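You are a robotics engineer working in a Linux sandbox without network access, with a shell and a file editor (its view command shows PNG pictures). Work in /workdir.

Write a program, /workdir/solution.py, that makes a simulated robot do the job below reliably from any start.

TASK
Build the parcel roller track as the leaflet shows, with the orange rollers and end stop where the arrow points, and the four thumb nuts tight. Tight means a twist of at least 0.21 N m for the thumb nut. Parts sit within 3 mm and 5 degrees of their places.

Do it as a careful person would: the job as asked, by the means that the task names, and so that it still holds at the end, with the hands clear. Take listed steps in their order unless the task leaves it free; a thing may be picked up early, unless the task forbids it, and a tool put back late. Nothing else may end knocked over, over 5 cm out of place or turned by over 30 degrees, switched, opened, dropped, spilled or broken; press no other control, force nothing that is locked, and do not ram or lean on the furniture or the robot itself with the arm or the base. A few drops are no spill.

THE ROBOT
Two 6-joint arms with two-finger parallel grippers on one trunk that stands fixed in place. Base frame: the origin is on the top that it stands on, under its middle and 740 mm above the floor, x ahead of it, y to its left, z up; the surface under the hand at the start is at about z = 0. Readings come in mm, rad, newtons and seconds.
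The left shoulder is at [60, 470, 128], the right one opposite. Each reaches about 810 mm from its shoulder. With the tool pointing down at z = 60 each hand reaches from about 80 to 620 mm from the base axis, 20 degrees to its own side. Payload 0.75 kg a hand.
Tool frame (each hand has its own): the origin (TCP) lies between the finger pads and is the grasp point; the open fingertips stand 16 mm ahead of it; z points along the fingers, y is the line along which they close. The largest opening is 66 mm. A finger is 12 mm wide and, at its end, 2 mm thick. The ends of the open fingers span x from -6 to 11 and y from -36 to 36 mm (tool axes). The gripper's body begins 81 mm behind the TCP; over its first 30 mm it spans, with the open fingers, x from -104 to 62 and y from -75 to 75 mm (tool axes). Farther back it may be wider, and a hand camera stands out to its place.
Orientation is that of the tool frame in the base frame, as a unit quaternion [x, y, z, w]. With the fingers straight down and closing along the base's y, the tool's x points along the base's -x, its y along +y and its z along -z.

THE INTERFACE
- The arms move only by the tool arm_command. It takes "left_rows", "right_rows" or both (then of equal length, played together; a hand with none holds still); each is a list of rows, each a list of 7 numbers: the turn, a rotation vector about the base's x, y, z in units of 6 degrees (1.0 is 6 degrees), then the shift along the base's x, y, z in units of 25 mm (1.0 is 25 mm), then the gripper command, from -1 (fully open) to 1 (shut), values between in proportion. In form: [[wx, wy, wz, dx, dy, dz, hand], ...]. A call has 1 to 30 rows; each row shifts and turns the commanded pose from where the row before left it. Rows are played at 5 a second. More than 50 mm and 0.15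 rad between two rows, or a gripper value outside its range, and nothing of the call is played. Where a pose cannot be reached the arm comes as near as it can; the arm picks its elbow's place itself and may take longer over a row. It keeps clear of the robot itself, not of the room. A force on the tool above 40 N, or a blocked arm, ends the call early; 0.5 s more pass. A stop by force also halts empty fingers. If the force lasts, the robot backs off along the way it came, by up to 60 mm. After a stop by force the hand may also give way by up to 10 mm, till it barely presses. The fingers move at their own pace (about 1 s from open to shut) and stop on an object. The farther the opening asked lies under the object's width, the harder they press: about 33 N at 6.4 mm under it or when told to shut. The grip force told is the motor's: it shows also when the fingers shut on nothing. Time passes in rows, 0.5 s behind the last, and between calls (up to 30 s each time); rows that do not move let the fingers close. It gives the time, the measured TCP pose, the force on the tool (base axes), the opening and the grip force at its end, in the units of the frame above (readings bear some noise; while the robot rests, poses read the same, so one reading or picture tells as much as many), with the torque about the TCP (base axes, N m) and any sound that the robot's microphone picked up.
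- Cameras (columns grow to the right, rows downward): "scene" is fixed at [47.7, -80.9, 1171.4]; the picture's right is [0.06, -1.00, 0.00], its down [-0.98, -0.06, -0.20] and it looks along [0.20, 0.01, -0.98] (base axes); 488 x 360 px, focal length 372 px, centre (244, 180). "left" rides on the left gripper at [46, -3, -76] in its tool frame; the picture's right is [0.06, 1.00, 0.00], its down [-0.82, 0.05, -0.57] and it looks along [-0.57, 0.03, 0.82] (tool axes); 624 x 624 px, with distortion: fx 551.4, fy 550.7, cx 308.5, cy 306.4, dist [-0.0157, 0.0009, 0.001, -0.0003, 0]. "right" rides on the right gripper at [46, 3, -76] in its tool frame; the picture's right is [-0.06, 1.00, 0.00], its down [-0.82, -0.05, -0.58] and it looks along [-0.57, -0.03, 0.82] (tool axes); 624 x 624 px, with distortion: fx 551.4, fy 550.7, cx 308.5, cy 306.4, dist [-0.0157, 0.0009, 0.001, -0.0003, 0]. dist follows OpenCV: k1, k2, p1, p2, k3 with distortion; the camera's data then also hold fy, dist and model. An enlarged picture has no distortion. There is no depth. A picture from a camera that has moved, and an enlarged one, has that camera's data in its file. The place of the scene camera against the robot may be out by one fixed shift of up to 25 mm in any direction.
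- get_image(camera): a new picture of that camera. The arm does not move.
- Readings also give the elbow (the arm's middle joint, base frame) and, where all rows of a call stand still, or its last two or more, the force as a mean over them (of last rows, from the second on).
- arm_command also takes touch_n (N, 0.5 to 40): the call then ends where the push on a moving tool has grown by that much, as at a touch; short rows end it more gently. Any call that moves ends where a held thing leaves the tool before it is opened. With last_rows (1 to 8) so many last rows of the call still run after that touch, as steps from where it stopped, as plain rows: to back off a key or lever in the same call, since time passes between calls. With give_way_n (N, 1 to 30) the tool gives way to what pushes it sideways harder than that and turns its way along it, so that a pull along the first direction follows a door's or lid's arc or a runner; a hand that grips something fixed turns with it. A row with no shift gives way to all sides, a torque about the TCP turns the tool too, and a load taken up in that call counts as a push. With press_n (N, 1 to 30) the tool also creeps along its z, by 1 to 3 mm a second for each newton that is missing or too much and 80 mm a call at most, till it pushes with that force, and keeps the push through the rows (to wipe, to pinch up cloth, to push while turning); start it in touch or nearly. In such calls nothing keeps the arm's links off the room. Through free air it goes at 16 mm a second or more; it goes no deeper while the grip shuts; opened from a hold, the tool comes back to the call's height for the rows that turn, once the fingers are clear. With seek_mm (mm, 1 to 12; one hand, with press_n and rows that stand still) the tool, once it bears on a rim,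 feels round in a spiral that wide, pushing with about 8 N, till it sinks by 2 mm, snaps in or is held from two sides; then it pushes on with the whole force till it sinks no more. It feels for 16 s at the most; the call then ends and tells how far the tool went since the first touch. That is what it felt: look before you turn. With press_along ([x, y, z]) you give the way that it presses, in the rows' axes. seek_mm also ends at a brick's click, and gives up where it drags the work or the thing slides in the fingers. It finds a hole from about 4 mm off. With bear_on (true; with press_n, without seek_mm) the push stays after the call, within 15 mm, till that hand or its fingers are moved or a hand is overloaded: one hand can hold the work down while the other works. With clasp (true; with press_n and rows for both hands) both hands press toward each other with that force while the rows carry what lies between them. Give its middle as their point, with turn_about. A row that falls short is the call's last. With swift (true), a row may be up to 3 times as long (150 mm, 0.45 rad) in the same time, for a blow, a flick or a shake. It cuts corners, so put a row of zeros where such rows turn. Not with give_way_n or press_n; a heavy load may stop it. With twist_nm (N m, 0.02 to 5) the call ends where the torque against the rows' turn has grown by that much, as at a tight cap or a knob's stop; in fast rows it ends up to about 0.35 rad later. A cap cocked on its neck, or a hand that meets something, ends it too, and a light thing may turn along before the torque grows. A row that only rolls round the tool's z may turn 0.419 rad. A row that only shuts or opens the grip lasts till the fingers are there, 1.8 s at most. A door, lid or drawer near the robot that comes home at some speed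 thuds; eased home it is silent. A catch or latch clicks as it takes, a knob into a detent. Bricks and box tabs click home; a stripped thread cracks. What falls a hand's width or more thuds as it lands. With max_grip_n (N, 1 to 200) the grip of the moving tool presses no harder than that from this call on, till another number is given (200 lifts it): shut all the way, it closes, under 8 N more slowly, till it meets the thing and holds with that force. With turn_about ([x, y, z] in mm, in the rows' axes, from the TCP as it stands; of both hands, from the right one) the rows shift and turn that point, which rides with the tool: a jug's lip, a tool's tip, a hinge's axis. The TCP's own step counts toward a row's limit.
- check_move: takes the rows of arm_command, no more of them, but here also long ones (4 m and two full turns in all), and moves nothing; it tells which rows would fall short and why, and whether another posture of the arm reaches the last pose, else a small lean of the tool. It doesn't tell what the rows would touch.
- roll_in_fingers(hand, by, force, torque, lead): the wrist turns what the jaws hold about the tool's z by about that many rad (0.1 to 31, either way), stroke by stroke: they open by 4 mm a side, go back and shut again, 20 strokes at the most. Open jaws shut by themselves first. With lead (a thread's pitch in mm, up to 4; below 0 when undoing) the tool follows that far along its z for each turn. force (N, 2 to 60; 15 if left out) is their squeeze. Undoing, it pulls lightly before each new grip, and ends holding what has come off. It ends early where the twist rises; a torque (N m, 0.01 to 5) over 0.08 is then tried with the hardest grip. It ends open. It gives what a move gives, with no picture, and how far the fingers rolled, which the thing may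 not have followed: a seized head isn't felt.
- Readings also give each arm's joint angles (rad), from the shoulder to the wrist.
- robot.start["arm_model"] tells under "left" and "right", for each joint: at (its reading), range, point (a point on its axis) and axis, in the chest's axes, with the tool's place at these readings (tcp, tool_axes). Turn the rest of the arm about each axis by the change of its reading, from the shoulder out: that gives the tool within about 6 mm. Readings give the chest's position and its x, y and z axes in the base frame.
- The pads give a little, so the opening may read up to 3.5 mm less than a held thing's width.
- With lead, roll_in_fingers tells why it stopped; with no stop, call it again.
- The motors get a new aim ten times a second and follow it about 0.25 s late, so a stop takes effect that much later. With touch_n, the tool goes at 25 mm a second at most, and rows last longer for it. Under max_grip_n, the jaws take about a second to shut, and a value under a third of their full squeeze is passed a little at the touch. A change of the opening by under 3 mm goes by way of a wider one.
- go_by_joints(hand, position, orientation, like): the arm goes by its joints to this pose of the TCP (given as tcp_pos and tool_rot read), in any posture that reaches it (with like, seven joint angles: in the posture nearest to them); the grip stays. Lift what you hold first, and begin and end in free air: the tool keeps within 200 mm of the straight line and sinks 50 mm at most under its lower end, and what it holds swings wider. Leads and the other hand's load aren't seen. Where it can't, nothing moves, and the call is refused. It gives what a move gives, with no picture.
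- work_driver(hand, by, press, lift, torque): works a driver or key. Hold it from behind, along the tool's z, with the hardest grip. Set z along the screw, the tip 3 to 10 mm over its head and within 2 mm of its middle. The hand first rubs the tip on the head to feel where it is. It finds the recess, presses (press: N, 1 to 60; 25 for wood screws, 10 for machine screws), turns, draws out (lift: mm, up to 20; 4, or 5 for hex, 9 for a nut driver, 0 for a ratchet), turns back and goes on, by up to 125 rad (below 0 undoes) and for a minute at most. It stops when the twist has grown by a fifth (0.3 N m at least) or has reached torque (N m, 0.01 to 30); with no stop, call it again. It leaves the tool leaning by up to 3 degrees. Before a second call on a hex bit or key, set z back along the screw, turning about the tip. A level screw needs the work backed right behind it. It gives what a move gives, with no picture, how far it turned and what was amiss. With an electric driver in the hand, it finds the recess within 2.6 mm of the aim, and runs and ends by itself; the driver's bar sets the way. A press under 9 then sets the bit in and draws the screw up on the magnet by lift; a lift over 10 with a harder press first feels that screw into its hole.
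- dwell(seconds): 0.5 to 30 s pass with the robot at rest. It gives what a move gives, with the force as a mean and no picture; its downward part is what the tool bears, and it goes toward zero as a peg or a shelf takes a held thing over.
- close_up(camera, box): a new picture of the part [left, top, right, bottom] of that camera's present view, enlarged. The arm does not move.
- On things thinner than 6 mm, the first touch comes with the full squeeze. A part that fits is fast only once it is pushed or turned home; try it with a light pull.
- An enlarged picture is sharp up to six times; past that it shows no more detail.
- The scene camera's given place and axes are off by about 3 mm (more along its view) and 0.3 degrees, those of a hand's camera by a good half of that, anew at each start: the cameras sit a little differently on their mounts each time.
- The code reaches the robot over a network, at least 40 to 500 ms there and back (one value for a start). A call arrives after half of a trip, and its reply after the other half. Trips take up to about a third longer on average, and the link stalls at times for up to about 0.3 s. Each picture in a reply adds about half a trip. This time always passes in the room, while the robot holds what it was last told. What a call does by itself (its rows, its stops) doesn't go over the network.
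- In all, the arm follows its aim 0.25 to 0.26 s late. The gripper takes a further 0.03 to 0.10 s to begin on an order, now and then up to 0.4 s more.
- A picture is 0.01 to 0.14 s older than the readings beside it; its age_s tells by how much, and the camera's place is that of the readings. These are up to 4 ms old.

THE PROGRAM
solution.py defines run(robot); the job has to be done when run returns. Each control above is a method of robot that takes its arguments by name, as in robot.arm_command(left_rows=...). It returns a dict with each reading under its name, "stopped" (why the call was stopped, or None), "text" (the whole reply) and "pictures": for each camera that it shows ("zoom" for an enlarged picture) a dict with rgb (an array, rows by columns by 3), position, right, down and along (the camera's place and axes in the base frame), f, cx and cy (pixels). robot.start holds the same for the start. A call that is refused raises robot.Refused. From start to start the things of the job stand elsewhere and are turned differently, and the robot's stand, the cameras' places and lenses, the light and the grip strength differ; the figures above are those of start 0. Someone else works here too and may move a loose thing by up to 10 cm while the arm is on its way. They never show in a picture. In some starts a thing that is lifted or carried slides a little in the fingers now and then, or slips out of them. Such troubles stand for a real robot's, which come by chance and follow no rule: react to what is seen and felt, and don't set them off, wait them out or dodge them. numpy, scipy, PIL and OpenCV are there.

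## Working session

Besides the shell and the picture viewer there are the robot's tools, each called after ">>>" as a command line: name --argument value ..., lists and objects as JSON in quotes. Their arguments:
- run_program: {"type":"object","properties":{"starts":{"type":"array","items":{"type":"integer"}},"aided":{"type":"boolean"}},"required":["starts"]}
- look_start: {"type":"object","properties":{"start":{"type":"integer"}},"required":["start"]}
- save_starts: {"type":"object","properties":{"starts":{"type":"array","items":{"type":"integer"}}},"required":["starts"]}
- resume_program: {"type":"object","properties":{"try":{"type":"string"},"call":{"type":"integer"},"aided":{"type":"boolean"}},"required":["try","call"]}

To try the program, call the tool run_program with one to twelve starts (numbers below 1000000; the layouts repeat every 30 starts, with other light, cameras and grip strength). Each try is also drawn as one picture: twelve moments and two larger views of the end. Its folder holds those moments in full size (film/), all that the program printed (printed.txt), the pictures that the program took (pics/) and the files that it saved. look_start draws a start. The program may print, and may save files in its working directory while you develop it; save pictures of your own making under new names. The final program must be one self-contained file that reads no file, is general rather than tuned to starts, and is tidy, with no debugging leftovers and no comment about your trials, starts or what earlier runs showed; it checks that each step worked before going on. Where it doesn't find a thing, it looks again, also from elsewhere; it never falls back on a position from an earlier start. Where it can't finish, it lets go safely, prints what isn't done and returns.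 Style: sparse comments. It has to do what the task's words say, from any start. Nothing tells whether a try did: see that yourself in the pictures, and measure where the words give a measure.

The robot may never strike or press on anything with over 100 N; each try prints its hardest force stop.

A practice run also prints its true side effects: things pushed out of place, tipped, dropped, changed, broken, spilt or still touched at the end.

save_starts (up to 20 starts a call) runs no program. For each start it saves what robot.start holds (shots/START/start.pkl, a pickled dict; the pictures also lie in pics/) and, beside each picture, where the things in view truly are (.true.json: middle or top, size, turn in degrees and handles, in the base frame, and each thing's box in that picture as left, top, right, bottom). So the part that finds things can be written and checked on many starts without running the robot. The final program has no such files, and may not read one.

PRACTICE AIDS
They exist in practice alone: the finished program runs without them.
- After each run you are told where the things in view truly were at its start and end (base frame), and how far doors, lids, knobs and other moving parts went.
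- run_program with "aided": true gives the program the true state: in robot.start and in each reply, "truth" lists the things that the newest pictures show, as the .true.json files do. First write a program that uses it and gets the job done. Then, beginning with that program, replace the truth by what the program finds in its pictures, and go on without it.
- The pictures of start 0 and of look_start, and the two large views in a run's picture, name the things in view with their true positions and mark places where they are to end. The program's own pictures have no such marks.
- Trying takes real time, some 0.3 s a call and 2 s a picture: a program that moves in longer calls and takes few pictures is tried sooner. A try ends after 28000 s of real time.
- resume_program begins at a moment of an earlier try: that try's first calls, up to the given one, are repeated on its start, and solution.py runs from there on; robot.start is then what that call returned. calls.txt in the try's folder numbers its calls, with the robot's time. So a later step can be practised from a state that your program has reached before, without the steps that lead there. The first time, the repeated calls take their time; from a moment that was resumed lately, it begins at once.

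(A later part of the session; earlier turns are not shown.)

```bash
cd /workdir; cat src/f_find.py src/g_plan.py
```

```text
# ---------------------------------------------------------------- finding parts

AREA = (20, 690), (-560, 660)
CELL = 1.5


def mean_share(result):
    return sum(n * s for n, s in result.values()) / (sum(n for n, _ in result.values()) + 30)


def ringed(name, x, y, gap, weight=1.):
    """A patch of a map that counts for a part, with a border that counts against it."""
    return [(name, -x, x, -y, y, weight),
            (name, -x, x, y + gap, y + gap + 5, -.35 * weight), (name, -x, x, -y - gap - 5, -y - gap, -.35 * weight),
            (name, x + gap, x + gap + 5, -y, y, -.15 * weight), (name, -x - gap - 5, -x - gap, -y, y, -.15 * weight)]


def mirrored(name, x0, x1, y0, y1, weight):
    return [(name, x0, x1, y0, y1, weight / 2), (name, -x1, -x0, -y1, -y0, weight / 2)]


# For each kind: the turns to try, in degrees, and the patches (map, x from, x to, y from, y to, weight) that make its score.
TEMPLATES = {
    'bed': (range(0, 360, 4), [('red', -105, 50, -7, 7, .5), ('red', 55, 80, -16, 16, .3), ('red', 80, 104, -4, 4, .2),
                               ('red', -105, 45, 15, 30, -.5), ('red', -105, 45, -30, -15, -.5)]),
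    'rail': (range(0, 180, 2), ringed('blue', 153, 6, 7)),
    'bar': (range(0, 180, 2), ringed('yellow', 153, 5, 6)),
    'stop': (range(0, 180, 5), mirrored('red', 34, 72, -6, 6, .7) + [('black', -26, 26, -9, 9, .3), ('red', -24, 24, -6, 6, -.7)]
             + mirrored('red', 34, 72, 13, 19, -.5)),
    'orange': (range(0, 180, 5), ringed('orange', 44, 7, 10)),
    'steel': (range(0, 180, 5), ringed('shiny', 44, 8, 10) + mirrored('cap', 45, 51, -6, 6, .6)),
    'nut': ([0], ringed('brass', 10, 10, 7)),
    'spacer': ([0], ringed('dark', 6, 6, 7, 1.2)),
}
# A map's material, and two heights at which a part's footprint shows that material from any side.
FOOTPRINTS = {'red': (RED, 10, 10), 'blue': (BLUE, 4, 22), 'yellow': (YELLOW, 4, 15), 'black': (BLACK, 10, 22),
              'orange': (ORANGE, 22, 22), 'brass': (BRASS, 4, 15), 'dark': (BLACK, 4, 10), 'wood': (WOOD, 4, 4)}


class Plan:
    """A picture as maps of materials, seen from above."""

    def __init__(self, view, Tc, area=AREA):
        self.xs, self.ys = (np.arange(lo, hi, CELL) for lo, hi in area)
        self.view, self.Tc, self.layers, self.maps = view, Tc, {}, {}

    def layer(self, z):
        if z not in self.layers:
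            image, covered = self.view.from_above(self.Tc, self.xs, self.ys, z)
            self.layers[z] = traits(image), covered
        return self.layers[z]

    def material(self, m, z):
        seen, covered = self.layer(z)
        return likeness(seen, m, (.07, .07, .06)) * covered

    def map(self, name):
        if name in FOOTPRINTS and name not in self.maps:
            m, low, high = FOOTPRINTS[name]
            self.maps[name] = np.minimum(self.material(m, low), self.material(m, high))
        elif name not in self.maps:
            (red, blue, level), covered = self.layer(22)
            plain = np.exp(-(np.maximum(red, 0) / .16) ** 2 - (np.minimum(blue, 0) / .2) ** 2) * (red > -.3) * covered
            window = np.ones((7, 7), np.uint8)
            high, low = cv2.dilate(level, window), cv2.erode(level, window)
            self.maps['shiny'] = plain * np.clip(((high - low) / (high + .1) - .1) / .2, 0, 1) * (level > .25)
            self.maps['cap'] = np.clip((cv2.morphologyEx(level, cv2.MORPH_CLOSE, window) / (level + .1) - 1), 0, 1) * covered
        return np.float32(self.maps[name])

    def at(self, name, X):
        i, j = (np.clip(((v - axis[0]) / CELL).round().astype(int), 0, len(axis) - 1) for v, axis in zip(X.T, (self.xs, self.ys)))
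        return self.map(name)[i, j]

    def proposals(self, kind, least=.3, most=14):
        """Likely poses on the table, the best first."""
        turns, patches = TEMPLATES[kind]
        seeds = np.argwhere(cv2.blur(self.map('black' if kind == 'stop' else patches[0][0]), (7, 7)) > .3)
        seeds = seeds[seeds.sum(1) % 2 == 0] if len(seeds) > 8000 else seeds
        if not len(seeds):
            return []
        best, angle = np.zeros(len(seeds)), np.zeros(len(seeds))
        for degrees in turns:
            R = turn('z', degrees * DEG)[:2, :2]
            p = seeds @ R
            reach = np.array([max(abs(v) for q in patches for v in q[i:i + 2]) for i in (1, 3)]) / CELL + 3
            origin = np.floor(p.min(0) - reach)
            size = (p.max(0) + reach - origin).astype(int) + 1
            M = np.c_[R[::-1, ::-1], (R @ origin)[::-1]]
            i, j = (p - origin).round().astype(int).T
            sums, score = {}, 0
            for name, *box, weight in patches:
                if name not in sums:
                    sums[name] = cv2.integral(cv2.warpAffine(self.map(name), M, tuple(size[::-1]),
                                                             flags=cv2.WARP_INVERSE_MAP), sdepth=cv2.CV_32F)
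                x0, x1, y0, y1 = np.round(np.array(box) / CELL).astype(int) + [0, 1, 0, 1]
                s = sums[name]
                score += weight * (s[i + x1, j + y1] - s[i + x0, j + y1] - s[i + x1, j + y0] + s[i + x0, j + y0]) / (x1 - x0) / (y1 - y0)
            angle[score > best] = degrees * DEG
            best = np.maximum(best, score)
        X, found = np.c_[self.xs[seeds[:, 0]], self.ys[seeds[:, 1]]], []
        while best.max() > least and len(found) < most:
            k = best.argmax()
            found.append((flat(*X[k], 0, angle[k]), best[k]))
            d = abs((X - X[k]) @ found[-1][0][:2, :2])
            best[(d < [.25 * SHAPES[kind].size + 9, 13]).all(1)] = 0
        return found


def discover(world, view, area=AREA, kinds=COUNT):
    """Looks in a picture for the parts that are missing; gives those that it finds."""
    plan, found = Plan(view, world.camera(view)[0], area), []
    beside = [[x, y, 0] for x in range(-40, 41, 10) for y in (-20, -17, 17, 20)]
    for kind in kinds:
        missing = [p for p in world.of(kind) if p.lost]
        for T, score in plan.proposals(kind) if missing else ():
            racked = kind in ROLLERS and plan.at('wood', apply(T, beside)[:, :2]).mean() > .3
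            T = T @ shift(z=RACK_HEIGHT if racked else 10 * (kind in ROLLERS))
            skin = apply(T, SHAPES[kind].skin)
            inside = [apply(inv(world.where(p)), skin) for p in world.known()]
            if any(((X > p.shape.lo - 3) & (X < p.shape.hi + 3)).all(1).mean() > .1 for X, p in zip(inside, world.known())):
                continue
            if score < .5 or any(k == kind and norm(X - T[:2, 3]) < 10 for k, X in world.ruled_out):
                continue
            part = min(missing, key=lambda p: norm(p.T[:2, 3] - T[:2, 3]))
            if not world.acquire_lying(view, part, T):
                if score < .8 or kind in ROLLERS + ROUND and not racked:
                    continue
                world.lay(part, T)
            part.found = True
            found.append(part)
            missing.remove(part)
            if not missing:
                break
    return found


def coverage(world, view, spot):
    """How much of the table round a spot a picture shows."""
    X, Tc = spot + [[x, y, 0] for x in range(-80, 81, 40) for y in range(-80, 81, 40)], world.camera(view)[0]
    hidden = cast(Tc[:3, 3], X - Tc[:3, 3], world.bodies([]))[2] >= 0
    return (view.within(view.pixels(apply(inv(Tc), X))) & ~hidden).mean()


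def find_bed(world, view):
    """Finds the bed again, with all that is built on it, after it has been shifted."""
    bed, parts, T = world.bed, world.known(), world.bed.T
    Tc, yaws, sets = world.camera(view)[0], DEG * np.arange(-30, 31, 2.5), []
    for yaw in yaws:
        bed.T = T @ turn('z', yaw)
        sets.append(view.samples(Tc, world.bodies(parts), [parts.index(p) for p in world.built()], 10))
    _, i, d = view.best_shift(sets, 130 * view.f[0] / Tc[2, 3])
    middle = T[:3, 3] + [0, 0, 25]
    ray = view.rays(view.pixels(apply(inv(Tc), middle))[None] + d)[0] @ Tc[:3, :3].T
    world.lay(bed, flat(*Tc[:3, 3] + ray * (middle[2] - Tc[2, 3]) / ray[2], yaw_of(T) + yaws[i]))
    for _ in range(2):
        result = world.observe(view, world.built())
    return mean_share(result) > .5


def find_leaflets(world, view):
    """The leaflet's foot is the first long line behind the bed. Those of the jobs next door stand in line with it."""
    racks = [T[1, 3] for shape, T in world.fixtures() if shape is RACK] + [world.bed.T[1, 3] + y for y in (-350, 350)]
    middle = (min(racks) + max(racks)) / 2
    xs = np.arange(apply(world.bed.T, world.bed.shape.skin)[:, 0].max() + 35, AREA[0][1])
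    level = cv2.GaussianBlur(view.from_above(world.camera(view)[0], xs, middle + np.arange(-190., 190), 0)[0].mean(2), (0, 0), .6)
    line = np.median(abs(level[2:] - level[:-2]), 1)
    X = np.vstack([apply(p.T, p.shape.skin) for p in world.known()])
    line[xs[1:-1] < X[abs(X[:, 1] - middle) < 190, 0].max()] = 0
    world.leaflets = [shift(xs[np.argmax(line > .5 * line.max())] - 2, middle + y) @ turn('y', .58) for y in (-790, 0, 790)]


# ---------------------------------------------------------------- planning

class Trouble(Exception):
    pass


# For each kind: its width between the fingers, the height of the fingertips on it, and the offsets to try along it.
GRIPS = {'rail': (18, 6, (0, 18, -18)), 'bar': (16, 4, (0, 18, -18)), 'stop': (26, 5, (0,)), 'steel': (20, -8, (0,)),
         'orange': (20, -8, (0,)), 'spacer': (19, 2.5, (0,)), 'nut': (27, 3, (0,))}
PICK_GAP, PLACE_GAP, LIFT, HOVER = 12., 6., 65., 22.


def entry_height(kind):
    """How high a part is when it first meets the studs or the rails."""
    return 49. if kind in ROLLERS else STUD_TOP


def grasps(kind):
    """Tool poses in the part's frame, with their costs."""
    _, tips, offsets = GRIPS[kind]
    pad = DOWN @ shift(0 if kind == 'nut' else -2, 0, -12)
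    return [(shift(x, 0, tips + 4 + 6 * abs(np.sin(p * DEG))) @ turn('y', p * DEG) @ pad, (p / 15) ** 2 + abs(x) / 6)
            for x in offsets for p in (0, 10, -10, 20, -20, 30, -30, 40, -40)]


def symmetries(kind):
    """Turns that leave a part the same, with their costs."""
    yaws = np.arange(0, 360, {'spacer': 15, 'nut': 30}.get(kind, 180)) * DEG
    rolls = (0, 10, -10, 17, -17, 25, -25) if kind in ROLLERS else (0,)
    return np.array([turn('z', y) @ turn('x', r * DEG) for y in yaws for r in rolls]), np.tile(np.square(rolls) / 150, len(yaws))


class Space:
    """What an arm has to keep clear of."""

    def __init__(self, world, arm, ignore=None, alone=False):
        self.arm, self.other = arm, None
        bodies = [(p.shape, world.where(p)) for p in world.parts if p.found and p is not ignore and p.holder is not arm]
        bodies += world.fixtures() + [(FOOT, pose(a.shoulder * [1, 1, 0])) for a in world.arms.values()]
        bodies += [(LEAFLET, T) for T in world.leaflets]
        boxes = [(T[:3, :3] @ M.T, apply(T, box.mean(0)), abs(M @ (box[1] - box[0])) / 2, r)
                 for shape, T in bodies for box, (M, r) in zip(shape.boxes, shape.rounding)]
        self.R, self.centre, self.half, self.radius = map(np.array, zip(*boxes))
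        self.extent = (abs(self.R) @ self.half[..., None])[..., 0]
        if not alone:
            other = world.other(arm)
            rolls = np.arange(0, 6, .5) if other.held and other.held.kind == 'nut' else [0]
            centres, radii = other.balls(other.a + np.outer(rolls, np.eye(6)[5]))
            tips = apply(other.tool(), [[0, y, z] for y in (-30, 30) for z in (-5, -50)])
            self.other = np.vstack([*centres, tips]), np.r_[np.tile(radii, len(rolls)), 25, 25, 38, 38]

    def distance(self, X, horizon):
        """From each point to the nearest thing, up to the horizon."""
        flat_X = X.reshape(-1, 3)
        least = np.full(len(flat_X), float(horizon))
        lo, hi = self.centre - self.extent - horizon, self.centre + self.extent + horizon
        for i in np.flatnonzero(((lo < flat_X.max(0)) & (hi > flat_X.min(0))).all(1)):
            q = abs((flat_X - self.centre[i]) @ self.R[i]) - self.half[i]
            across = np.hypot(*np.maximum(q[:, :2] + self.radius[i], 0).T) - self.radius[i]
            least = np.minimum(least, np.hypot(np.maximum(across, 0), np.maximum(q[:, 2], 0)))
        if self.other:
            for centre, r in zip(*self.other):
                least = np.minimum(least, norm(flat_X - centre) - r - 10)
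        return least.reshape(X.shape[:-1])

    def clearance(self, A, width, held=None, horizon=30):
        """For a stack of postures: the room round the fingers and what they hold, and round the rest of the arm."""
        X = FINGER_POINTS + [0, width / 2, 0]
        X = np.vstack([X, X * [1, -1, 1]] + ([apply(held.T, held.shape.skin)] if held else []))
        centres, radii = self.arm.balls(A)
        arm = np.minimum(self.distance(centres, horizon + radii.max()), centres[..., 2] - 30) - radii
        return self.distance(apply(self.arm.tool(A), X), horizon).min(-1), arm.min(-1)

    def site_costs(self, poses, width, rise, sweep=False):
        """The cost of each tool pose as a place to work at, coming from rise above it."""
        A = self.arm.solve(np.stack([shift(z=z) @ poses for z in (0, .3 * rise, .6 * rise, rise)], 1))
        if sweep:
            A = np.concatenate([A] + [A[:, :1] + [0, 0, 0, 0, 0, r] for r in .4 * np.arange(1, 9)], 1)
        room, cost = self.arm.room(A).min(1), np.full(len(poses), np.inf)
        k = np.flatnonzero(room > 0)
        if len(k):
            fingers, rest = (c.min(1) for c in self.clearance(A[k], width))
            tight = 4 / (fingers + .3) + 15 / np.maximum(rest, 1) + .25 / (room[k] + .1) + .1 * (A[k, 0, 5] + 3.5 * sweep) ** 2
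            cost[k] = np.where((fingers > .7) & (rest > 8), tight, np.inf)
        return cost

    def route(self, goal):
        """Postures that lead the arm to the goal through free air."""
        arm = self.arm

        def room(A):
            return np.minimum(*self.clearance(A, arm.width, arm.held))

        def free(a, b):
            """Near its two ends, the way may be as narrow as they are."""
            A = np.linspace(a, b, int(abs(b - a) @ [25, 25, 18, 8, 10, 8]) + 2)
            X = arm.tool(A)[:, :3, 3]
            margin = np.minimum(narrow + .15 * norm((X[:, None] - ends) * [1, 1, 0]), 19).min(1)
            return (room(A) >= margin).all() and X[:, 2].min() > min(100, X[0, 2], X[-1, 2]) - 5

        def raised(a, z):
            T = arm.tool(a)
            b = arm.solve(shift(z=max(0, z - T[2, 3])) @ T)
            return np.clip(a + wrap(b - a), arm.limits[0] - .05, arm.limits[1] + .05)

        ends, narrow = arm.tool(np.array([arm.a, goal]))[:, :3, 3], np.clip(room(np.array([arm.a, goal])) - 3, -1, 19)
        if narrow.min() > 17 and free(arm.a, goal):
            return [goal]
        rng = np.random.default_rng(0)
        for detours in 0, 40:
            for z in 135, 170, 220, 280:
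                a, b = raised(arm.a, z), raised(goal, z)
                if not (free(arm.a, a) and free(b, goal)):
                    continue
                if free(a, b):
                    return [a, b, goal]
                for k in range(detours):
                    via = a + (b - a) * rng.uniform(0, 1, 6) + rng.normal(0, .15 + k / 60, 6) * [1, .5, .5, 0, 0, 1]
                    via[3:5] = (a + b)[3] / 2, ((a + b)[[1, 2, 4]].sum() / 2) - via[1] - via[2]
                    if arm.room(via) > 0 and free(a, via) and free(via, b):
                        return [a, via, b, goal]
        raise Trouble('no free way for the %s arm' % arm.name)

    def viewpoints(self, target, distances, margin):
        """Free postures in which the arm's camera looks at the target."""
        leans = [turn('y', p * DEG) @ turn('x', r * DEG) for p, r in ((0, 0), (-18, 0), (18, 0), (-10, 14), (-10, -14), (-32, 0))]
        poses = np.array([flat(*target, az * DEG) @ lean @ DOWN @ shift(.57 * d - 46, 0, 76 - .82 * d)
                          for d in distances for az in range(0, 360, 20) for lean in leans])
        A = self.arm.solve(poses)
        A = A[(self.arm.room(A) > .1) & (poses[:, 2, 3] > 100 + margin) & (abs(poses[:, 1, 3]) < 620) & (poses[:, 0, 3] > 60)]
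        return A[np.minimum(*self.clearance(A, 66, horizon=margin + 1)) >= margin] if len(A) else A


class Move:
    """An arm takes a part by a grasp, after the turn spin, and brings it to the pose end."""

    def __init__(self, cost=np.inf, arm=None, part=None, grasp=None, spin=None, end=None, goal=None):
        self.cost, self.arm, self.part, self.grasp, self.spin, self.end, self.goal = cost, arm, part, grasp, spin, end, goal
        self.origin, self.failures = None, 0


def options(space, kind, T, width, rise, threaded=False):
    """For each grasp, the least cost of working at a part's pose T, and the turn that gives it."""
    G, (S, extra) = np.array([g for g, _ in grasps(kind)]), symmetries(kind)
    G = G[:1] if threaded else G
    cost = np.full((len(grasps(kind)), len(S)), np.inf)
    cost[:len(G)] = space.site_costs((T @ S @ G[:, None]).reshape(-1, 4, 4), width, rise, threaded).reshape(len(G), -1) + extra
    return cost.min(1), S[cost.argmin(1)]


def pick_options(world, arm, part, T=None):
    space = Space(world, arm, part, alone=True)
    return options(space, part.kind, world.where(part) if T is None else T, GRIPS[part.kind][0] + PICK_GAP, LIFT)


def place_options(world, arm, kind, goal):
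    rise = entry_height(kind) + HOVER - goal[2, 3]
    return options(Space(world, arm, alone=True), kind, world.where(world.bed) @ goal, GRIPS[kind][0] + PLACE_GAP, rise, kind == 'nut')


def combine(arm, part, pick, place, end, goal=None):
    G, extra = zip(*grasps(part.kind))
    total = pick[0] + place[0] + extra
    k = total.argmin()
    return Move(total[k], arm, part, G[k], pick[1][k], end @ place[1][k], goal)


def relay(world, part, picks, takers):
    """A move to a free spot on the table from which another arm can take the part on."""
    arms, best, tried = list(world.arms.values()), Move(), 0
    spots = np.array([flat(x, y, 10 * (part.kind in ROLLERS), yaw) for x in range(110, 540, 15) for y in range(-260, 320, 15)
                      for yaw in ([0] if part.kind in ROUND else [0, PI / 2])])
    reach = np.max([norm(spots[:, :2, 3] - a.shoulder[:2]) for a in arms], 0)
    spots, reach = spots[reach < 660], reach[reach < 660]
    room = Space(world, arms[0], part, alone=True).distance(apply(spots, part.shape.skin[::3]), 40).min(1)
    for k in np.argsort(np.maximum(reach, 545) - 2.5 * room):
        if room[k] < 12 or tried > 8 and best.arm or tried > 60:
            continue
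        tried += 1
        there = {arm: pick_options(world, arm, part, spots[k]) for arm in arms}
        for arm, place in takers.items():
            giver = world.other(arm)
            move = combine(giver, part, picks[giver], there[giver], spots[k])
            move.cost += combine(arm, part, there[arm], place, spots[k]).cost + 60 / room[k]
            best = min(best, move, key=lambda m: m.cost)
    return best


def next_move(world, kind, goals):
    """Shares the loose parts of a kind out among the goals, and gives the hardest of those moves."""
    arms = list(world.arms.values())
    parts = [p for p in world.of(kind) if p.goal is None and not p.lost]
    picks = [{arm: pick_options(world, arm, p) for arm in arms} for p in parts]
    places = [{arm: place_options(world, arm, kind, g) for arm in arms} for g in goals]
    moves = [[min((combine(arm, p, pick[arm], place[arm], g, g) for arm in arms), key=lambda m: m.cost)
              for g, place in zip(goals, places)] for p, pick in zip(parts, picks)]
    cost = np.minimum([[m.cost for m in row] for row in moves], 100)
    pairs = sorted(zip(*linear_sum_assignment(cost)), key=lambda ij: (cost[ij] == 100, -cost[ij]))
    for i, j in pairs:
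        move = moves[i][j] if cost[i, j] < 100 else relay(world, parts[i], picks[i], places[j])
        if move.cost < np.inf:
            return move
    raise Trouble('no arm can bring a %s to its place' % NAMES[kind])
```

```bash
cd /workdir; cat src/h_rig.py dev/hook.py
```

```text
# ---------------------------------------------------------------- moving and looking

def pace(amount):
    """Shares of a way that takes this many rows at full speed, with a gentle start and end."""
    n = 1
    while np.minimum(np.minimum(np.arange(n) + 1, n - np.arange(n)) / 2.5, 1).sum() < amount:
        n += 1
    speed = np.minimum(np.minimum(np.arange(n) + 1, n - np.arange(n)), 2.5)
    return speed.cumsum() / speed.sum()


def rows_needed(poses, speed):
    steps = np.array([log6(inv(a) @ b) for a, b in zip(poses, poses[1:])])
    return len(steps) * max(norm(steps[:, :3]).max() / speed, norm(steps[:, 3:]).max() / .115)


class Rig:
    def __init__(self, robot):
        self.robot, self.world = robot, World(robot.start)
        self.arms = list(self.world.arms.values())
        self.lenses = {name: View(name, picture) for name, picture in robot.start['pictures'].items()}

    def call(self, control, **arguments):
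        reply = getattr(self.robot, control)(**arguments)
        for arm in self.arms:
            arm.read(reply)
        return reply

    def send(self, arm, rows, **options):
        for i in range(0, len(rows), 30):
            reply = self.call('arm_command', **{arm.name + '_rows': [[*map(float, r), arm.squeeze] for r in rows[i:i + 30]]}, **options)
            if reply['stopped'] or 'press_n' in options:
                arm.drive.resume()
            if reply['stopped'] and options:
                break
            if reply['stopped']:
                raise Trouble('the %s arm %s' % (arm.name, reply['stopped']))
        return reply

    def play(self, arm, path, touching=False):
        """Leads the arm through postures, allowing for its joints' friction and sag."""
        drive, start = arm.drive, arm.a
        rows, sliding = [], np.zeros(6)
        for last, a in zip([start, *path], path):
            sliding = np.clip(sliding + (a - last) / .001, -1, 1)
            T = drive.aim(a, sliding)
            rows.append(np.r_[log6(T @ inv(drive.command))[3:] / (6 * DEG), (T - drive.command)[:3, 3] / 25])
            drive.command = T
        self.send(arm, rows)
        if not touching:
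            drive.learn(start, path[-1], sliding)

    def swing(self, arm, goal):
        t = pace(rows_needed(arm.frames(np.linspace(arm.a, goal, 16))[-1], 38))
        self.play(arm, arm.a + t[:, None] * (goal - arm.a))

    def travel(self, arm, goal):
        try:
            route = Space(self.world, arm).route(goal)
        except Trouble:
            self.make_way(self.world.other(arm))
            route = Space(self.world, arm).route(goal)
        for a in route:
            if abs(a - arm.a).max() > .02:
                self.swing(arm, a)

    def make_way(self, arm):
        for a in Space(self.world, arm).route(arm.aside(.15, 250, 240)):
            self.swing(arm, a)

    def glide(self, arm, T, speed=12., touching=False):
        """Takes the tool straight to the true pose T."""
        now = arm.tool()
        path = arm.solve(between(now, T, pace(rows_needed([now, T], speed))))
        path = arm.a + wrap(path - arm.a)
        if arm.room(path).min() < min(-.05, arm.room(arm.a)):
            raise Trouble('the %s arm cannot reach' % arm.name)
        self.play(arm, path, touching)

    def miss(self, arm, T, points):
        """How far points of the tool are from where T has them; height counts for less."""
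        return norm((apply(arm.tool(), points) - apply(T, points)) * [1, 1, .35]).max()

    def settle(self, arm, T, points, tolerance, tries=8):
        for _ in range(tries):
            self.glide(arm, T)
            if self.miss(arm, T, points) < tolerance:
                break

    def roll(self, arm, by, step=.4, **options):
        """Turns the hand about its own axis; tells whether a rising twist stopped it."""
        n, drive = int(abs(by) / step) + 1, arm.drive
        drive.command = drive.command @ turn('z', by)
        reply = self.send(arm, [np.r_[drive.command[:3, 2] * by / n / (6 * DEG), 0, 0, 0]] * n, **options)
        return 'torque' in (reply['stopped'] or '')

    def rise(self, arm, height):
        self.glide(arm, shift(z=height) @ arm.tool(), 15)

    def grip(self, arm, width):
        arm.squeeze = float(np.clip(1 - width / 33, -1, 1))
        self.send(arm, np.zeros((1, 6)))

    def shoot(self, camera, box=None):
        if box is None:
            return View(camera, self.robot.get_image(camera=camera)['pictures'][camera])
        return View(camera, self.robot.close_up(camera=camera, box=[int(v) for v in box])['pictures']['zoom'])

    def eye(self, arm, a=None):
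        return arm.tool(a) @ arm.mount @ exp6(arm.x[MOUNT])

    def frame_round(self, arm, X):
        """The box of the arm's camera that holds these points, or None if that is about all of it."""
        lens = self.lenses[arm.name]
        u = lens.pixels(apply(inv(self.eye(arm)), X))
        side = max(np.ptp(u, axis=0).max(), lens.size[0] / 4)
        corner = np.clip((u.min(0) + u.max(0) - side) / 2, 0, lens.size - side)
        return np.r_[corner, corner + side] if side < .8 * lens.size.min() else None

    def overview(self):
        """The scene camera's view of the table, enlarged piece by piece."""
        lens = self.lenses['scene']
        u = np.clip(lens.pixels(apply(inv(lens.given), [[x, y, 0] for x in (50, 650) for y in (-500, 620)])), 0, lens.size)
        size = -(-lens.size // 3)
        lo, hi = u.min(0), u.max(0)
        xs, ys = (np.linspace(lo[i], hi[i] - size[i], int((hi[i] - lo[i]) / (size[i] - 3)) + 1).astype(int) for i in (0, 1))
        tiles = [self.robot.close_up(camera='scene', box=[int(v) for v in (x, y, x + size[0], y + size[1])])['pictures']['zoom']
                 for x in xs for y in ys]
        return self.world.accept(stitch(self.robot.get_image(camera='scene')['pictures']['scene'], tiles))

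    def look(self, arm):
        return self.world.accept(self.shoot(arm.name))

    def look_together(self, arm, points):
        """Pictures from the arm's own camera and from the other one's."""
        watcher, before = self.world.other(arm), arm.a
        second, own = self.shoot(watcher.name, self.frame_round(watcher, points)), self.look(arm)
        arm.a = (before + arm.a) / 2
        self.world.accept(second)
        arm.a = own.postures[arm.name]
        return own, second

    def post_watcher(self, arm, part):
        """Brings the other arm's camera to where it sees the held part across the holding arm's line of sight."""
        world, watcher = self.world, self.world.other(arm)
        X = apply(world.where(part), part.shape.skin[::len(part.shape.skin) // 25 + 1])
        target, space = X.mean(0), Space(world, watcher)
        A = space.viewpoints(target, (320, 420, 520) if part.shape.size > 100 else (280, 360, 460), 45)
        if min(space.clearance(watcher.a, watcher.width)) > 25 and unit(target - self.eye(watcher)[:3, 3]) @ self.eye(watcher)[:3, 2] > .96:
            A = np.vstack([A, watcher.a])
        if not len(A):
            return
        eyes = self.eye(watcher, A)[:, :3, 3]
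        cost = 3 * (unit(target - eyes) @ unit(target - self.eye(arm)[:3, 3])) ** 2 + norm(target - eyes) / 300
        cost += .25 * abs(A - watcher.a).max(1) + .6 * (A != watcher.a).any(1)
        bodies = [(part.shape, world.where(part))] + arm.bodies()
        best = np.argsort(cost)[:60]
        hidden = np.array([(cast(eyes[k], unit(X - eyes[k]), bodies)[2] > 0).mean() for k in best])
        for k in best[np.argsort(cost[best] + 4 * hidden)][:4]:
            try:
                route = space.route(A[k])
            except Trouble:
                continue
            for a in route:
                if abs(a - watcher.a).max() > .02:
                    self.swing(watcher, a)
            return


# ---- development wrapper
import pickle, sys, time, traceback
np.set_printoptions(precision=2, suppress=True, linewidth=220)
import builtins, resource
def print(*a, **k):
    t = ' '.join(map(str, a))
    if JOB is None or __name__ == '__main__': return builtins.print(t)
    with open('log.txt', 'a') as f: f.write(t + '\n')
    if t.startswith(('END', 'Traceback', 'Not', 'Done')): builtins.print(t[-300:])
class Proxy:
    def __init__(s, robot, n=0): s.r, s.n, s.start, s.t = robot, n, robot.start, 0; s.Refused = robot.Refused
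    def __getattr__(s, name):
        f = getattr(s.r, name)
        def g(**kw):
            r = f(**kw); s.n += 1; s.t = r.get('time', s.t); s.last = r
            if r.get('stopped') or name not in ('arm_command', 'get_image', 'close_up'): print('   [%d] %s stopped=%s | %s' % (s.n, name, str(r.get('stopped')).split(';')[0], r['text'][:400].replace('\n', ' ; ') if name != 'arm_command' else ''))
            return r
        return g
def _draw(v):
    im = np.ascontiguousarray(v.rgb[:, :, ::-1]).copy()
    if hasattr(v, 'fit'):
        S, U, r, fit = v.fit
        for u, a, b in zip(U, r, fit): cv2.circle(im, tuple(np.round(u * 16).astype(int)), 12, (0, 0, 255) if b == 0 else (0, 255, 0) if abs(a) < 1.2 else (255, 0, 255), -1, cv2.LINE_AA, 4)
    return im
JOB = None; LOG = []
def _wrap(cls, name, after=None, before=None):
    f = getattr(cls, name)
    def g(s, *a, **k):
        if before: before(s, *a, **k)
        r = f(s, *a, **k)
        if after: after(s, r, *a, **k)
        return r
    setattr(cls, name, g)
def _obs(s, r, view, only=None, limit=6., learn=True):
    if only is None and learn and JOB is not None:
        n = getattr(view, 'n', 0); cv2.imwrite('v%04d_%s.jpg' % (n, view.camera[0]), _draw(view))
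        if JOB.move: JOB.last_move = JOB.move
        mv = getattr(JOB, 'last_move', None); part = mv.part if mv else None
        txt = ''
        if part in r:
            txt = '%s %d:%.2f' % (part.kind, *r[part])
            if isinstance(part.holder, Arm):
                D = inv(adjoint(s.where(part))) @ (s.frame(part)[1] - s.frame(s.bed)[1]); C = D @ s.P @ D.T
                txt += ' slid%s sd%s' % (log6(mv.grasp @ part.T) * [1, 1, 1, 57.3, 57.3, 57.3], np.sqrt(np.diag(C)) * [1, 1, 1, 57.3, 57.3, 57.3])
            elif part.holder is s.bed: txt += ' off%s' % (log6(inv(mv.end) @ part.T) * [1, 1, 1, 57.3, 57.3, 57.3])
        print('   v%d %s sh%.2f bed(%.1f %.1f %.2f) %s low:%s' % (n, view.camera[0], mean_share(r), *s.bed.T[:2, 3], yaw_of(s.bed.T) / DEG, txt, ' '.join('%s%.2f' % (p.kind[:3], q) for p, (m, q) in r.items() if q < .5 and m > 20)))
def _shot(s, v, *a): v.n = s.robot.n
def _glide(s, r, arm, T, speed=0, **k):
    e = log6(inv(T) @ arm.tool()); R = T[:3, :3]
    if VERBOSE: print('      g%d z%.1f e%s r%s f%s' % (s.robot.n, T[2, 3], R @ e[:3], R @ e[3:] * 57.3, arm.force.round(0)))
def _play(s, r, arm, path): LOG.append((s.robot.n, s.robot.t, arm.name, path[-1], arm.a, arm.angles(arm.drive.command), np.r_[arm.drive.offset, arm.drive.scale], arm.force))
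def _read(s, r, reply): s.force = np.array(reply[s.name + '_force'])
_wrap(Arm, 'read', _read)
def _keep(s, tag):
    robot = s.robot; s.robot = None
    try: pickle.dump((s, robot.n), open('state_%04d_%s.pkl' % (robot.n, tag), 'wb'))
    except Exception as e: print('no state', e)
    s.robot = robot
def _step(s, kind, goals): _keep(s, kind); print('== %s call %d t %.0f lost %s' % (kind, s.robot.n, s.robot.t, [p.kind for p in s.world.parts if p.lost]))
def _pick(s, m): print('  pick %s %s at %s cost %.1f tilt %.0f -> %s' % (m.part.kind, m.arm.name, m.part.T[:2, 3].round(), m.cost, np.arccos(-(m.end @ m.grasp)[2, 2]) / DEG, m.end[:3, 3].round() if m.goal is not None else ('relay', m.end[:2, 3])))
_wrap(World, 'observe', _obs); _wrap(Rig, 'shoot', _shot); _wrap(Rig, 'overview', _shot); _wrap(Rig, 'glide', _glide); _wrap(Rig, 'play', _play)
_wrap(Job, 'step', before=_step); _wrap(Job, 'pick', before=_pick); _wrap(Job, 'start_thread', after=lambda s, r, arm: print('   thread', r, 'z %.1f' % s.world.where(arm.held)[2, 3], arm.force))
_wrap(Job, 'tighten', after=lambda s, r, arm, room: print('   tighten', r, 'twist %.2f room %.1f h %.1f' % (arm.twist, room, s.move.part.T[2, 3])))
import types
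_m = sys.modules.get(__name__)
if __name__ != '__main__':
    _m = types.ModuleType('sol'); sys.modules['sol'] = _m
    for _k, _v in list(globals().items()):
        if isinstance(_v, type) and _v.__module__ == __name__: _v.__module__ = 'sol'; setattr(_m, _k, _v)
def load(path):
    class U(pickle.Unpickler):
        def find_class(s, mod, name): return globals()[name] if name in ('Job', 'World', 'Arm', 'Part', 'Shape', 'View', 'Move', 'Drive') else super().find_class(mod, name)
    job, n = U(open(path, 'rb')).load()
    job.__dict__.setdefault('bed_astray', False); job.world.__dict__.setdefault('ruled_out', [])
    for p in job.world.parts:
        p.shape = SHAPES[p.kind]
        if not hasattr(p, 'seat'): p.seat = p.T
        if p.goal is not None: p.goal = min(GOALS[p.kind], key=lambda g: abs(g - p.goal).sum())
    if job.move and job.move.goal is not None: job.move.goal = min(GOALS[job.move.part.kind], key=lambda g: abs(g - job.move.goal).sum())
    return job, n
def run(robot):
    global JOB
    t0 = time.process_time()
    try:
        if RESUME:
            JOB, n = load(RESUME); JOB.robot = Proxy(robot, n)
            EXPERIMENT(JOB)
        else:
            JOB = Job(Proxy(robot)); JOB.survey(); JOB.build(); JOB.park()
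    except BaseException:
        print('Traceback', traceback.format_exc()[-1200:])
    print('END call', JOB.robot.n, 't', JOB.robot.t, 'cpu %.0f' % (time.process_time() - t0), 'MB', resource.getrusage(0).ru_maxrss // 1000); _keep(JOB, 'end'); pickle.dump(LOG, open('moves.pkl', 'wb'))
def _snap(s, view, only=None, limit=6., learn=True):
    if only is None and learn and JOB is not None and __name__ != '__main__' and not getattr(view, 'snapped', 0):
        view.snapped = 1; os.makedirs('snap', exist_ok=True); mv = JOB.move or getattr(JOB, 'last_move', None)
        d = {k: v for k, v in view.__dict__.items() if k not in ('rgb', 'image', 'fit')}
        ref = lambda h: None if h is None else h.name if isinstance(h, Arm) else 'bed'
        pickle.dump(dict(view=d, jpg=cv2.imencode('.jpg', view.rgb, [1, 97, cv2.IMWRITE_JPEG_SAMPLING_FACTOR, cv2.IMWRITE_JPEG_SAMPLING_FACTOR_444])[1], white=s.whites[view.camera], P=s.P.astype(np.float32), scene=s.scene,
            arms=[(a.x, a.a, a.width) for a in s.arms.values()], parts=[(p.T, ref(p.holder), p.lost, p.racked, p.rack, p.goal, p.seat, p.found) for p in s.parts],
            part=s.parts.index(mv.part) if mv else None, grasp=mv.grasp if mv else None), open('snap/%04d.pkl' % getattr(view, 'n', 0), 'wb'))
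_wrap(World, 'observe', before=_snap)
_wrap(World, 'acquire', after=lambda s, r, views, part, *a: JOB is not None and print('   acquire', part.kind, r, s.where(part)[:3, 3].round()))
def snap(world, path):
    d = pickle.load(open(path, 'rb')); v = View.__new__(View); v.__dict__.update(d['view']); v.rgb = cv2.imdecode(d['jpg'], 1); v.image = (v.rgb / d['white']).astype(np.float32)
    world.P, world.scene = d['P'].astype(float), d['scene']
    for a, q in zip(world.arms.values(), d['arms']): a.x, a.a, a.width = q
    for p, q in zip(world.parts, d['parts']):
        p.T, h, p.lost, p.racked, p.rack, p.goal, p.seat, p.found = q; p.holder = world.bed if h == 'bed' else world.arms.get(h); p.shape = SHAPES[p.kind]
    return v, None if d['part'] is None else world.parts[d['part']], d['grasp']
```

```bash
cd /workdir; cat src/i_job.py
```

```text
# ---------------------------------------------------------------- the job

# Small shifts to try when a part has caught on a stud.
DITHER = [shift(*d) for d in .8 * np.array([[0, 0], [0, 0], [1, 0], [-.8, .6], [.3, -1], [.3, 1], [-.8, -.6]])]


class Job(Rig):
    def __init__(self, robot):
        super().__init__(robot)
        self.move, self.bed_astray = None, False

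    # ------------------------------------------------------------ finding

    def park(self):
        for arm in self.arms:
            if self.world.bed.found:
                self.travel(arm, arm.aside(PI / 2, 230, 270))
            else:
                self.swing(arm, arm.aside(PI / 2, 230, 270))

    def review(self, view, part):
        """Fits the parts to a picture; tells whether it shows this loose part at or near its pose."""
        world = self.world
        if part.kind == 'nut':
            world.turn_faces(view, part)
        n, share = world.observe(view).get(part, (0, 0))
        if share < .5 and part.holder is None and world.acquire_lying(view, part, part.T, max(.66, share + .25)):
            return True
        return share > .35 and n >= 15

    def survey(self):
        """Finds the parts, and learns from them where the arms and cameras truly are."""
        world = self.world
        self.park()
        for _ in range(3):
            overview = self.overview()
            discover(world, overview)
            if world.bed.found:
                break
        else:
            raise Trouble('the track bed is not to be seen')
        find_leaflets(world, overview)
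        views = []
        for arm in self.arms:
            own = np.array([p.T[:3, 3] for p in world.known() if (p.T - world.bed.T)[1, 3] * arm.side > 0] or [world.bed.T[:3, 3]])
            middle = world.bed.T[:3, 3] * [1, 1, 0]
            targets = [middle, middle, middle + [0, 70 * arm.side, 0], own.mean(0), own[(own[:, 1] * arm.side).argmax()] - [0, 60 * arm.side, 0],
                       middle + [120, 100 * arm.side, 0], middle]
            count = 0
            for target in targets * 2:
                view = self.calibrate(arm, target, count)
                views += [view] * bool(view)
                count += bool(view)
                if count == len(targets):
                    break
            else:
                raise Trouble('the %s camera does not show the parts' % arm.name)
            self.make_way(arm)
        world.refit(views + [overview])
        discover(world, overview)
        find_leaflets(world, overview)

    def calibrate(self, arm, target, count):
        """Looks at the target from where that tells most about the arm."""
        world, space = self.world, Space(self.world, arm)
        A = space.viewpoints(target, (420,) if count == 0 else (280, 350), 70 if count < 2 else 40)
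        A = A[np.random.default_rng(len(A)).permutation(len(A))[:120]]
        if not len(A):
            return None
        gains = []
        for a in A:
            T, G = world.frame(arm, {arm.name: a})
            D = inv(adjoint(T)) @ (G - world.frame(world.bed)[1]) / doubt(.5, .5, .002, .002)[:, None]
            gains.append(np.linalg.slogdet(np.eye(6) + D @ world.P @ D.T)[1] * (count > 0) - .3 * abs(a - arm.a).max()
                         - 8 * (1 + T[2, 2]) * (count == 0))
        self.travel(arm, A[np.argmax(gains)])
        view, saved = self.look(arm), world.save()
        if count == 0:
            world.aim(view)
        if mean_share(world.observe(view, limit=12 if count < 3 else 6)) < .5:
            world.restore(saved)
            return None
        return view

    def aim_at(self, target, distances, arm):
        """Brings a hand's camera to look at a spot from a new side."""
        self.grip(arm, 66)
        A = Space(self.world, arm, alone=True).viewpoints(target, distances, 30)
        A = A[abs(A - arm.a).max(1) > .3]
        if len(A):
            goal = A[np.argmin(4 * self.eye(arm, A)[:, 2, 2] + .4 * abs(A - arm.a).max(1))]
            self.clear_for(arm, goal[None])
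            self.travel(arm, goal)

    def look_at(self, target, distances):
        arm = min(self.arms, key=lambda a: norm(a.shoulder[:2] - target[:2]))
        self.aim_at(target, distances, arm)
        return self.look(arm)

    def verify(self, part):
        """Looks at a loose part from near by, and gives it up if it is not there."""
        self.world.blur(part, doubt(1.5, 0, 0, 1 / part.shape.size))
        if not any(self.review(self.look_at(self.world.where(part)[:3, 3], d), part) for d in ((280, 340), (240, 400))):
            self.world.lose(part)
            part.found = False

    def search(self, kind):
        """Looks for missing parts of a kind: where they were last, then from above, then all over the table."""
        world = self.world

        def missing():
            return [p for p in world.of(kind) if p.lost]

        def scan(x, y, distances=(330, 400)):
            view = self.look_at(np.array([x, y, 0.]), distances)
            world.observe(view)
            area = np.clip([[x - 220, x + 220], [y - 220, y + 220]], *np.array(AREA).T[..., None])
            for part in discover(world, view, area, [kind]):
                self.verify(part)

        for part in missing():
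            for distances in ((330, 380), (420, 480)) * part.found:
                if part.lost:
                    scan(*part.T[:2, 3], distances)
        if missing():
            self.park()
            view = self.overview()
            world.observe(view)
            for part in discover(world, view, kinds=[kind]):
                self.verify(part)
            spots = np.array([[x, y, 0.] for y in (0, -170, 170, -340, 340, 500, -480) for x in (140, 320, 500)])
            racks = [T[:3, 3] for shape, T in world.fixtures() if shape is RACK and kind in ROLLERS]
            for x, y, _ in racks[::2] + sorted(spots, key=lambda X: coverage(world, view, X)):
                if missing():
                    scan(x, y)
        if missing():
            world.ruled_out = []
            raise Trouble('a %s is not to be found' % NAMES[kind])

    def relocate(self):
        self.park()
        if not find_bed(self.world, self.overview()):
            raise Trouble('the track bed is not to be seen')
        self.bed_astray = False

    # ------------------------------------------------------------ carrying

    def clear_for(self, arm, A, reach=80):
        """Moves the other arm away if it is near any of these postures, or within reach of the fingers."""
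        centres, radii = arm.balls(A)
        centres = np.concatenate([centres, apply(arm.tool(A), [[0, 0, -30]])], 1)
        there, sizes = Space(self.world, arm).other
        if (norm(centres[:, :, None] - there) - np.r_[radii, max(reach, 80)][:, None] - sizes).min() < 45:
            self.make_way(self.world.other(arm))

    def sight(self, move):
        """Looks at the part from the hand that is to take it; gives the pose to grip it in."""
        world, arm, part = self.world, move.arm, move.part
        planned = world.where(part) @ move.spin @ move.grasp
        world.blur(part, doubt(1, 0, 0, .5 / part.shape.size))
        if not self.review(self.look(arm), part):
            world.lose(part)
            raise Trouble('the %s is not where it was' % NAMES[part.kind])
        T = world.where(part) @ move.spin @ move.grasp
        moved = norm((T - planned)[:3, 3])
        if moved > 25 or np.isinf(Space(world, arm, part, alone=True).site_costs(T[None], GRIPS[part.kind][0] + PICK_GAP - 2, 40)[0]):
            raise Trouble('the %s has to be taken another way' % NAMES[part.kind])
        return T

    def pick(self, move):
        world, arm, part = self.world, move.arm, move.part
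        width, tips, _ = GRIPS[part.kind]
        T = world.where(part) @ move.spin @ move.grasp
        above = arm.solve(shift(z=LIFT) @ T)
        self.clear_for(arm, above[None], part.shape.size)
        arm.squeeze = -1.
        self.travel(arm, above)
        self.glide(arm, shift(z=LIFT - 8) @ T)
        T = self.sight(move)
        self.grip(arm, width + PICK_GAP)
        points, over = np.array([[-30., 0, 16], [30, 0, 16]]), shift(z=part.shape.hi[2] - tips + 8)
        self.glide(arm, over @ T)
        T = self.sight(move)
        if self.miss(arm, over @ T, points) > 2:
            self.settle(arm, over @ T, points, 2, 4)
        self.glide(arm, shift(z=6) @ T, 6)
        self.settle(arm, T, points, .8, 4)
        self.grip(arm, 0)
        if not width - 4.5 < arm.width < width + 2:
            part.lost = True
            raise Trouble('the fingers missed the %s' % NAMES[part.kind])
        move.origin = None if part.racked or part.holder else world.where(part) @ move.spin
        world.put(part, world.where(part) @ move.spin, arm, doubt(1, 1, .012, .012))
        arm.held = part
        self.rise(arm, LIFT)
        self.follow([self.look(arm)], part)

    def follow(self, views, part, slack=1.):
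        """Fits pictures of a held part, which may have slid in the fingers."""
        world = self.world
        world.loosen(part, slack)
        share, _ = world.rate(views, part)
        if share < .45 and not world.acquire_held(views, part, max(.6, share + .25)) and share < .25:
            raise Trouble('the %s is not to be seen in the fingers' % NAMES[part.kind])
        built = []
        for view in views:
            world.advance(view)
            built += [(n, s) for p, (n, s) in world.observe(view).items() if p in world.built()]
        if len(views) > 1 and sum(n * (s - .3) for n, s in built) < 0:
            self.bed_astray = True
            raise Trouble('the track bed is not where it was')

    def seat(self, move):
        """Where the part belongs on the bed; a roller goes by the rails as they lie."""
        if move.part.kind not in ROLLERS:
            return move.end
        x = move.goal[0, 3]
        a, b = sorted((apply(p.T, [x * np.sign(p.T[0, 0]), 0, 0]) for p in self.world.of('rail')), key=lambda X: X[1])
        return flat(*(a + b)[:2] / 2, 0, np.arctan2(a[0] - b[0], b[1] - a[1])) @ shift(-x) @ move.end

    def insert(self, move):
        """Lowers the held part onto the studs or into the notches."""
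        world, arm, part = self.world, move.arm, move.part
        entry, bottom = entry_height(part.kind), move.end[2, 3]

        def target(z):
            return world.where(world.bed) @ shift(z=z - bottom) @ self.seat(move) @ inv(part.T)

        def points():
            return apply(part.T, key_points(part.kind))

        def heights():
            return apply(world.where(part), key_points(part.kind)[:2])[:, 2]

        def look(slack):
            X = apply(world.where(part), np.vstack([key_points(part.kind) + d for d in 45 * np.r_[np.eye(3), -np.eye(3)]]))
            self.follow(self.look_together(arm, X), part, slack)

        above = arm.solve(target(entry + HOVER))
        self.clear_for(arm, np.array([above, arm.solve(target(bottom))]), part.shape.size)
        self.travel(arm, above)
        self.glide(arm, target(entry + HOVER - 6))
        self.post_watcher(arm, part)
        for aside in DITHER:
            world.jostle()
            self.settle(arm, target(entry + 9), points(), 1.5)
            for _ in range(4):
                look(1.)
                if self.miss(arm, target(world.where(part)[2, 3]), points()) < 2.5:
                    break
                self.settle(arm, target(entry + 8), points(), 1.)
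            self.settle(arm, aside @ target(entry + 5.5), points(), 1.2, 3)
            self.settle(arm, aside @ target(entry + 2.5), points(), .7, 7)
            if part.kind == 'nut':
                if self.start_thread(arm):
                    return
            else:
                self.glide(arm, aside @ target(entry - 7), 3, touching=True)
                world.blur(world.bed, doubt(.7, 0, 0, .003))
                look(1.5)
                if heights().max() < entry - 3.5 and np.ptp(heights()) < 4.5:
                    break
            self.rise(arm, entry + 12 - heights().min())
        else:
            raise Trouble('the %s does not go in' % NAMES[part.kind])
        for aside in DITHER[1:]:
            z = heights().mean()
            for z in [*np.linspace(z, bottom + 3, int((z - bottom) / 9) + 2)[1:], bottom + .3, bottom - .3, bottom - 1.5]:
                self.glide(arm, aside @ target(z), 5, touching=True)
                if heights().mean() < bottom + 1.2:
                    return
                if heights().mean() > z + 6:
                    break
            # It has caught on the step under a stud's thread.
            z = heights().mean()
            self.glide(arm, target(z + 4), 5, touching=True)
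            look(1.5)
            self.settle(arm, target(z + 3), points(), .6, 4)
        raise Trouble('the %s does not go down' % NAMES[part.kind])

    def release(self, arm, holder, T):
        part = arm.held
        self.grip(arm, GRIPS[part.kind][0] + PLACE_GAP)
        self.world.put(part, T, holder, doubt(1, .5, .5 / part.shape.size, 1 / part.shape.size))
        arm.held = None

    def place(self, move):
        world, arm, part = self.world, move.arm, move.part
        if arm.held:
            self.insert(move)
            part.seat = self.seat(move)
            left = np.clip(world.where(part)[2, 3], STUD_TOP - 3.5, STUD_TOP - 2) - part.seat[2, 3] if part.kind == 'nut' else 0
            self.release(arm, world.bed, shift(z=left) @ world.where(world.bed) @ part.seat)
        if part.kind == 'nut':
            self.fasten(move)
        self.rise(arm, max(entry_height(part.kind) + HOVER - 5 - part.seat[2, 3], 30))
        self.grip(arm, 66)
        self.move = None
        self.confirm(arm, part)
        part.goal = move.goal

    def confirm(self, arm, part):
        """Looks whether a part that was just let go sits in its place."""
        world = self.world
        world.jostle()
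        for distances in None, (230, 280), (330, 380):
            if distances:
                self.aim_at(world.where(part)[:3, 3], distances, arm)
            if part.kind == 'nut':
                world.blur(part, doubt(0, 1.5, 0, 0))
            if self.review(self.look(arm), part):
                break
        else:
            part.lost = True
            raise Trouble('the %s is not to be seen in its place' % NAMES[part.kind])
        if part.off_seat() > 2.8:
            raise Trouble('the %s does not sit in its place' % NAMES[part.kind])

    def set_down(self, move):
        """Lays the held part on the table."""
        world, arm, part = self.world, move.arm, move.part
        above = arm.solve(shift(z=LIFT) @ move.end @ inv(part.T))
        self.clear_for(arm, above[None], part.shape.size)
        self.travel(arm, above)
        self.glide(arm, shift(z=30) @ move.end @ inv(part.T))
        self.follow([self.look(arm)], part)
        T = move.end @ inv(part.T)
        for z in 12, 4:
            self.glide(arm, shift(z=z) @ T, 6)
        for z in 0, -1, -2:
            if arm.tool()[2, 3] > T[2, 3] + .7:
                self.glide(arm, shift(z=z) @ T, 4, touching=True)
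        self.release(arm, None, move.end)
        world.lay(part, move.end)
        self.rise(arm, LIFT - 8)
        self.grip(arm, 66)
        self.move = None
        if not self.review(self.look(arm), part):
            world.lose(part)

    # ------------------------------------------------------------ the nuts

    def start_thread(self, arm):
        """Sets the held nut on the stud and turns it; tells whether it then holds against a light pull."""
        nut = pose(R=arm.drive.command[:3, :3]) @ arm.held.T
        rows = [np.zeros(6)] * 6 + [np.r_[-nut[:3, 2] * .13 / (6 * DEG), 0, 0, 0]] * 16
        self.send(arm, rows, press_n=3, turn_about=nut[:3, 3].tolist())
        z = self.world.where(arm.held)[2, 3]
        self.send(arm, np.zeros((7, 6)), press_n=4, press_along=nut[:3, 2].tolist())
        return self.world.where(arm.held)[2, 3] < min(z + 2.5, STUD_TOP + .5)

    def fasten(self, move):
        """Runs a started nut down, stroke by stroke, and tightens it."""
        world, arm, nut = self.world, move.arm, move.part
        wide = GRIPS['nut'][0] + 10

        def posture(height, roll=None):
            a = arm.solve(world.where(world.bed) @ shift(z=height) @ nut.seat @ move.grasp)
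            return a if roll is None else np.r_[a[:5], roll]

        rolls = np.arange(*arm.limits[:, 5], .1)
        fingers, rest = Space(world, arm, nut).clearance(np.array([posture(0, r) for r in rolls]), wide)
        blocked, middle = rolls[(fingers < .5) | (rest < 6)], posture(0)[5] + 1.6
        first = max(blocked[blocked < middle - 1], default=rolls[0]) + .15
        last = min(blocked[blocked > middle + 1], default=rolls[-1]) - .15
        seated, axis = False, np.array([[0, 0, 12.]])
        for _ in range(30):
            height = max(0, (nut.T - nut.seat)[2, 3])
            self.grip(arm, wide)
            self.glide(arm, arm.tool(posture(height + 18, arm.a[5])))
            self.roll(arm, first - arm.a[5])
            self.settle(arm, arm.tool(posture(height + 13, first)), axis, 1.8, 4)
            self.settle(arm, arm.tool(posture(height, first)), axis, .8, 5)
            if seated and self.tighten(arm, last - first):
                nut.T = shift(z=-min(height, 1)) @ nut.T
                self.grip(arm, wide)
                return
            if not seated:
                self.grip(arm, GRIPS['nut'][0] - 3)
                stopped = self.roll(arm, last - first, twist_nm=.1)
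            drop = PITCH * (arm.a[5] - first) / (2 * PI)
            nut.T = shift(z=-min(drop, height)) @ nut.T
            seated = not seated and stopped or height - drop < -.3
        raise Trouble('a nut does not get tight')

    def tighten(self, arm, room):
        """Turns the nut slowly with the hardest grip; tells whether the twist got high enough."""
        self.grip(arm, 0)
        if not self.roll(arm, min(room - .4, 1.5), .025, twist_nm=.2):
            return False
        twists = []
        while len(twists) < 12 and max(twists, default=0) < FIRM:
            self.roll(arm, .02)
            twists.append(arm.twist)
        return max(twists) > TIGHT + .08

    # ------------------------------------------------------------ the order of work

    def recover(self):
        """After a mishap: notes what the hands still hold, and lifts them clear."""
        move = self.move
        for arm in self.arms:
            part = arm.held
            if part and arm.width < GRIPS[part.kind][0] - 6:
                self.world.lay(part, self.world.where(part) * [[1], [1], [0], [1]])
                part.lost, arm.held = True, None
            if not arm.held and arm.squeeze > -.9:
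                self.grip(arm, min(arm.width + 10, 66) if arm.width > 5 else 20)
            z = arm.tool()[2, 3]
            if z < 110:
                self.rise(arm, min(60, 125 - z))
        if move and move.arm.held:
            move.failures += 1
            if move.failures > 1 and move.origin is not None:
                move.end, move.goal = move.origin, None
        elif move and not (move.part.kind == 'nut' and move.part.holder is self.world.bed):
            self.move = None

    def step(self, kind, goals):
        if self.bed_astray:
            self.relocate()
        if self.move is None:
            self.search(kind)
            try:
                self.move = next_move(self.world, kind, goals)
            except Trouble:
                for part in self.world.of(kind):
                    if part.goal is None:
                        self.verify(part)
                raise
            self.pick(self.move)
        if self.move.goal is None:
            self.set_down(self.move)
        else:
            self.place(self.move)

    def open_goals(self, kind):
        return [g for g in GOALS[kind] if not any(p.goal is g for p in self.world.of(kind))]

    def build(self):
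        for kind in GOALS:
            troubles = 0
            while self.open_goals(kind):
                try:
                    self.step(kind, self.open_goals(kind))
                except Trouble as trouble:
                    print('Trying again:', trouble)
                    troubles += 1
                    if troubles > 6:
                        raise
                    self.recover()
```

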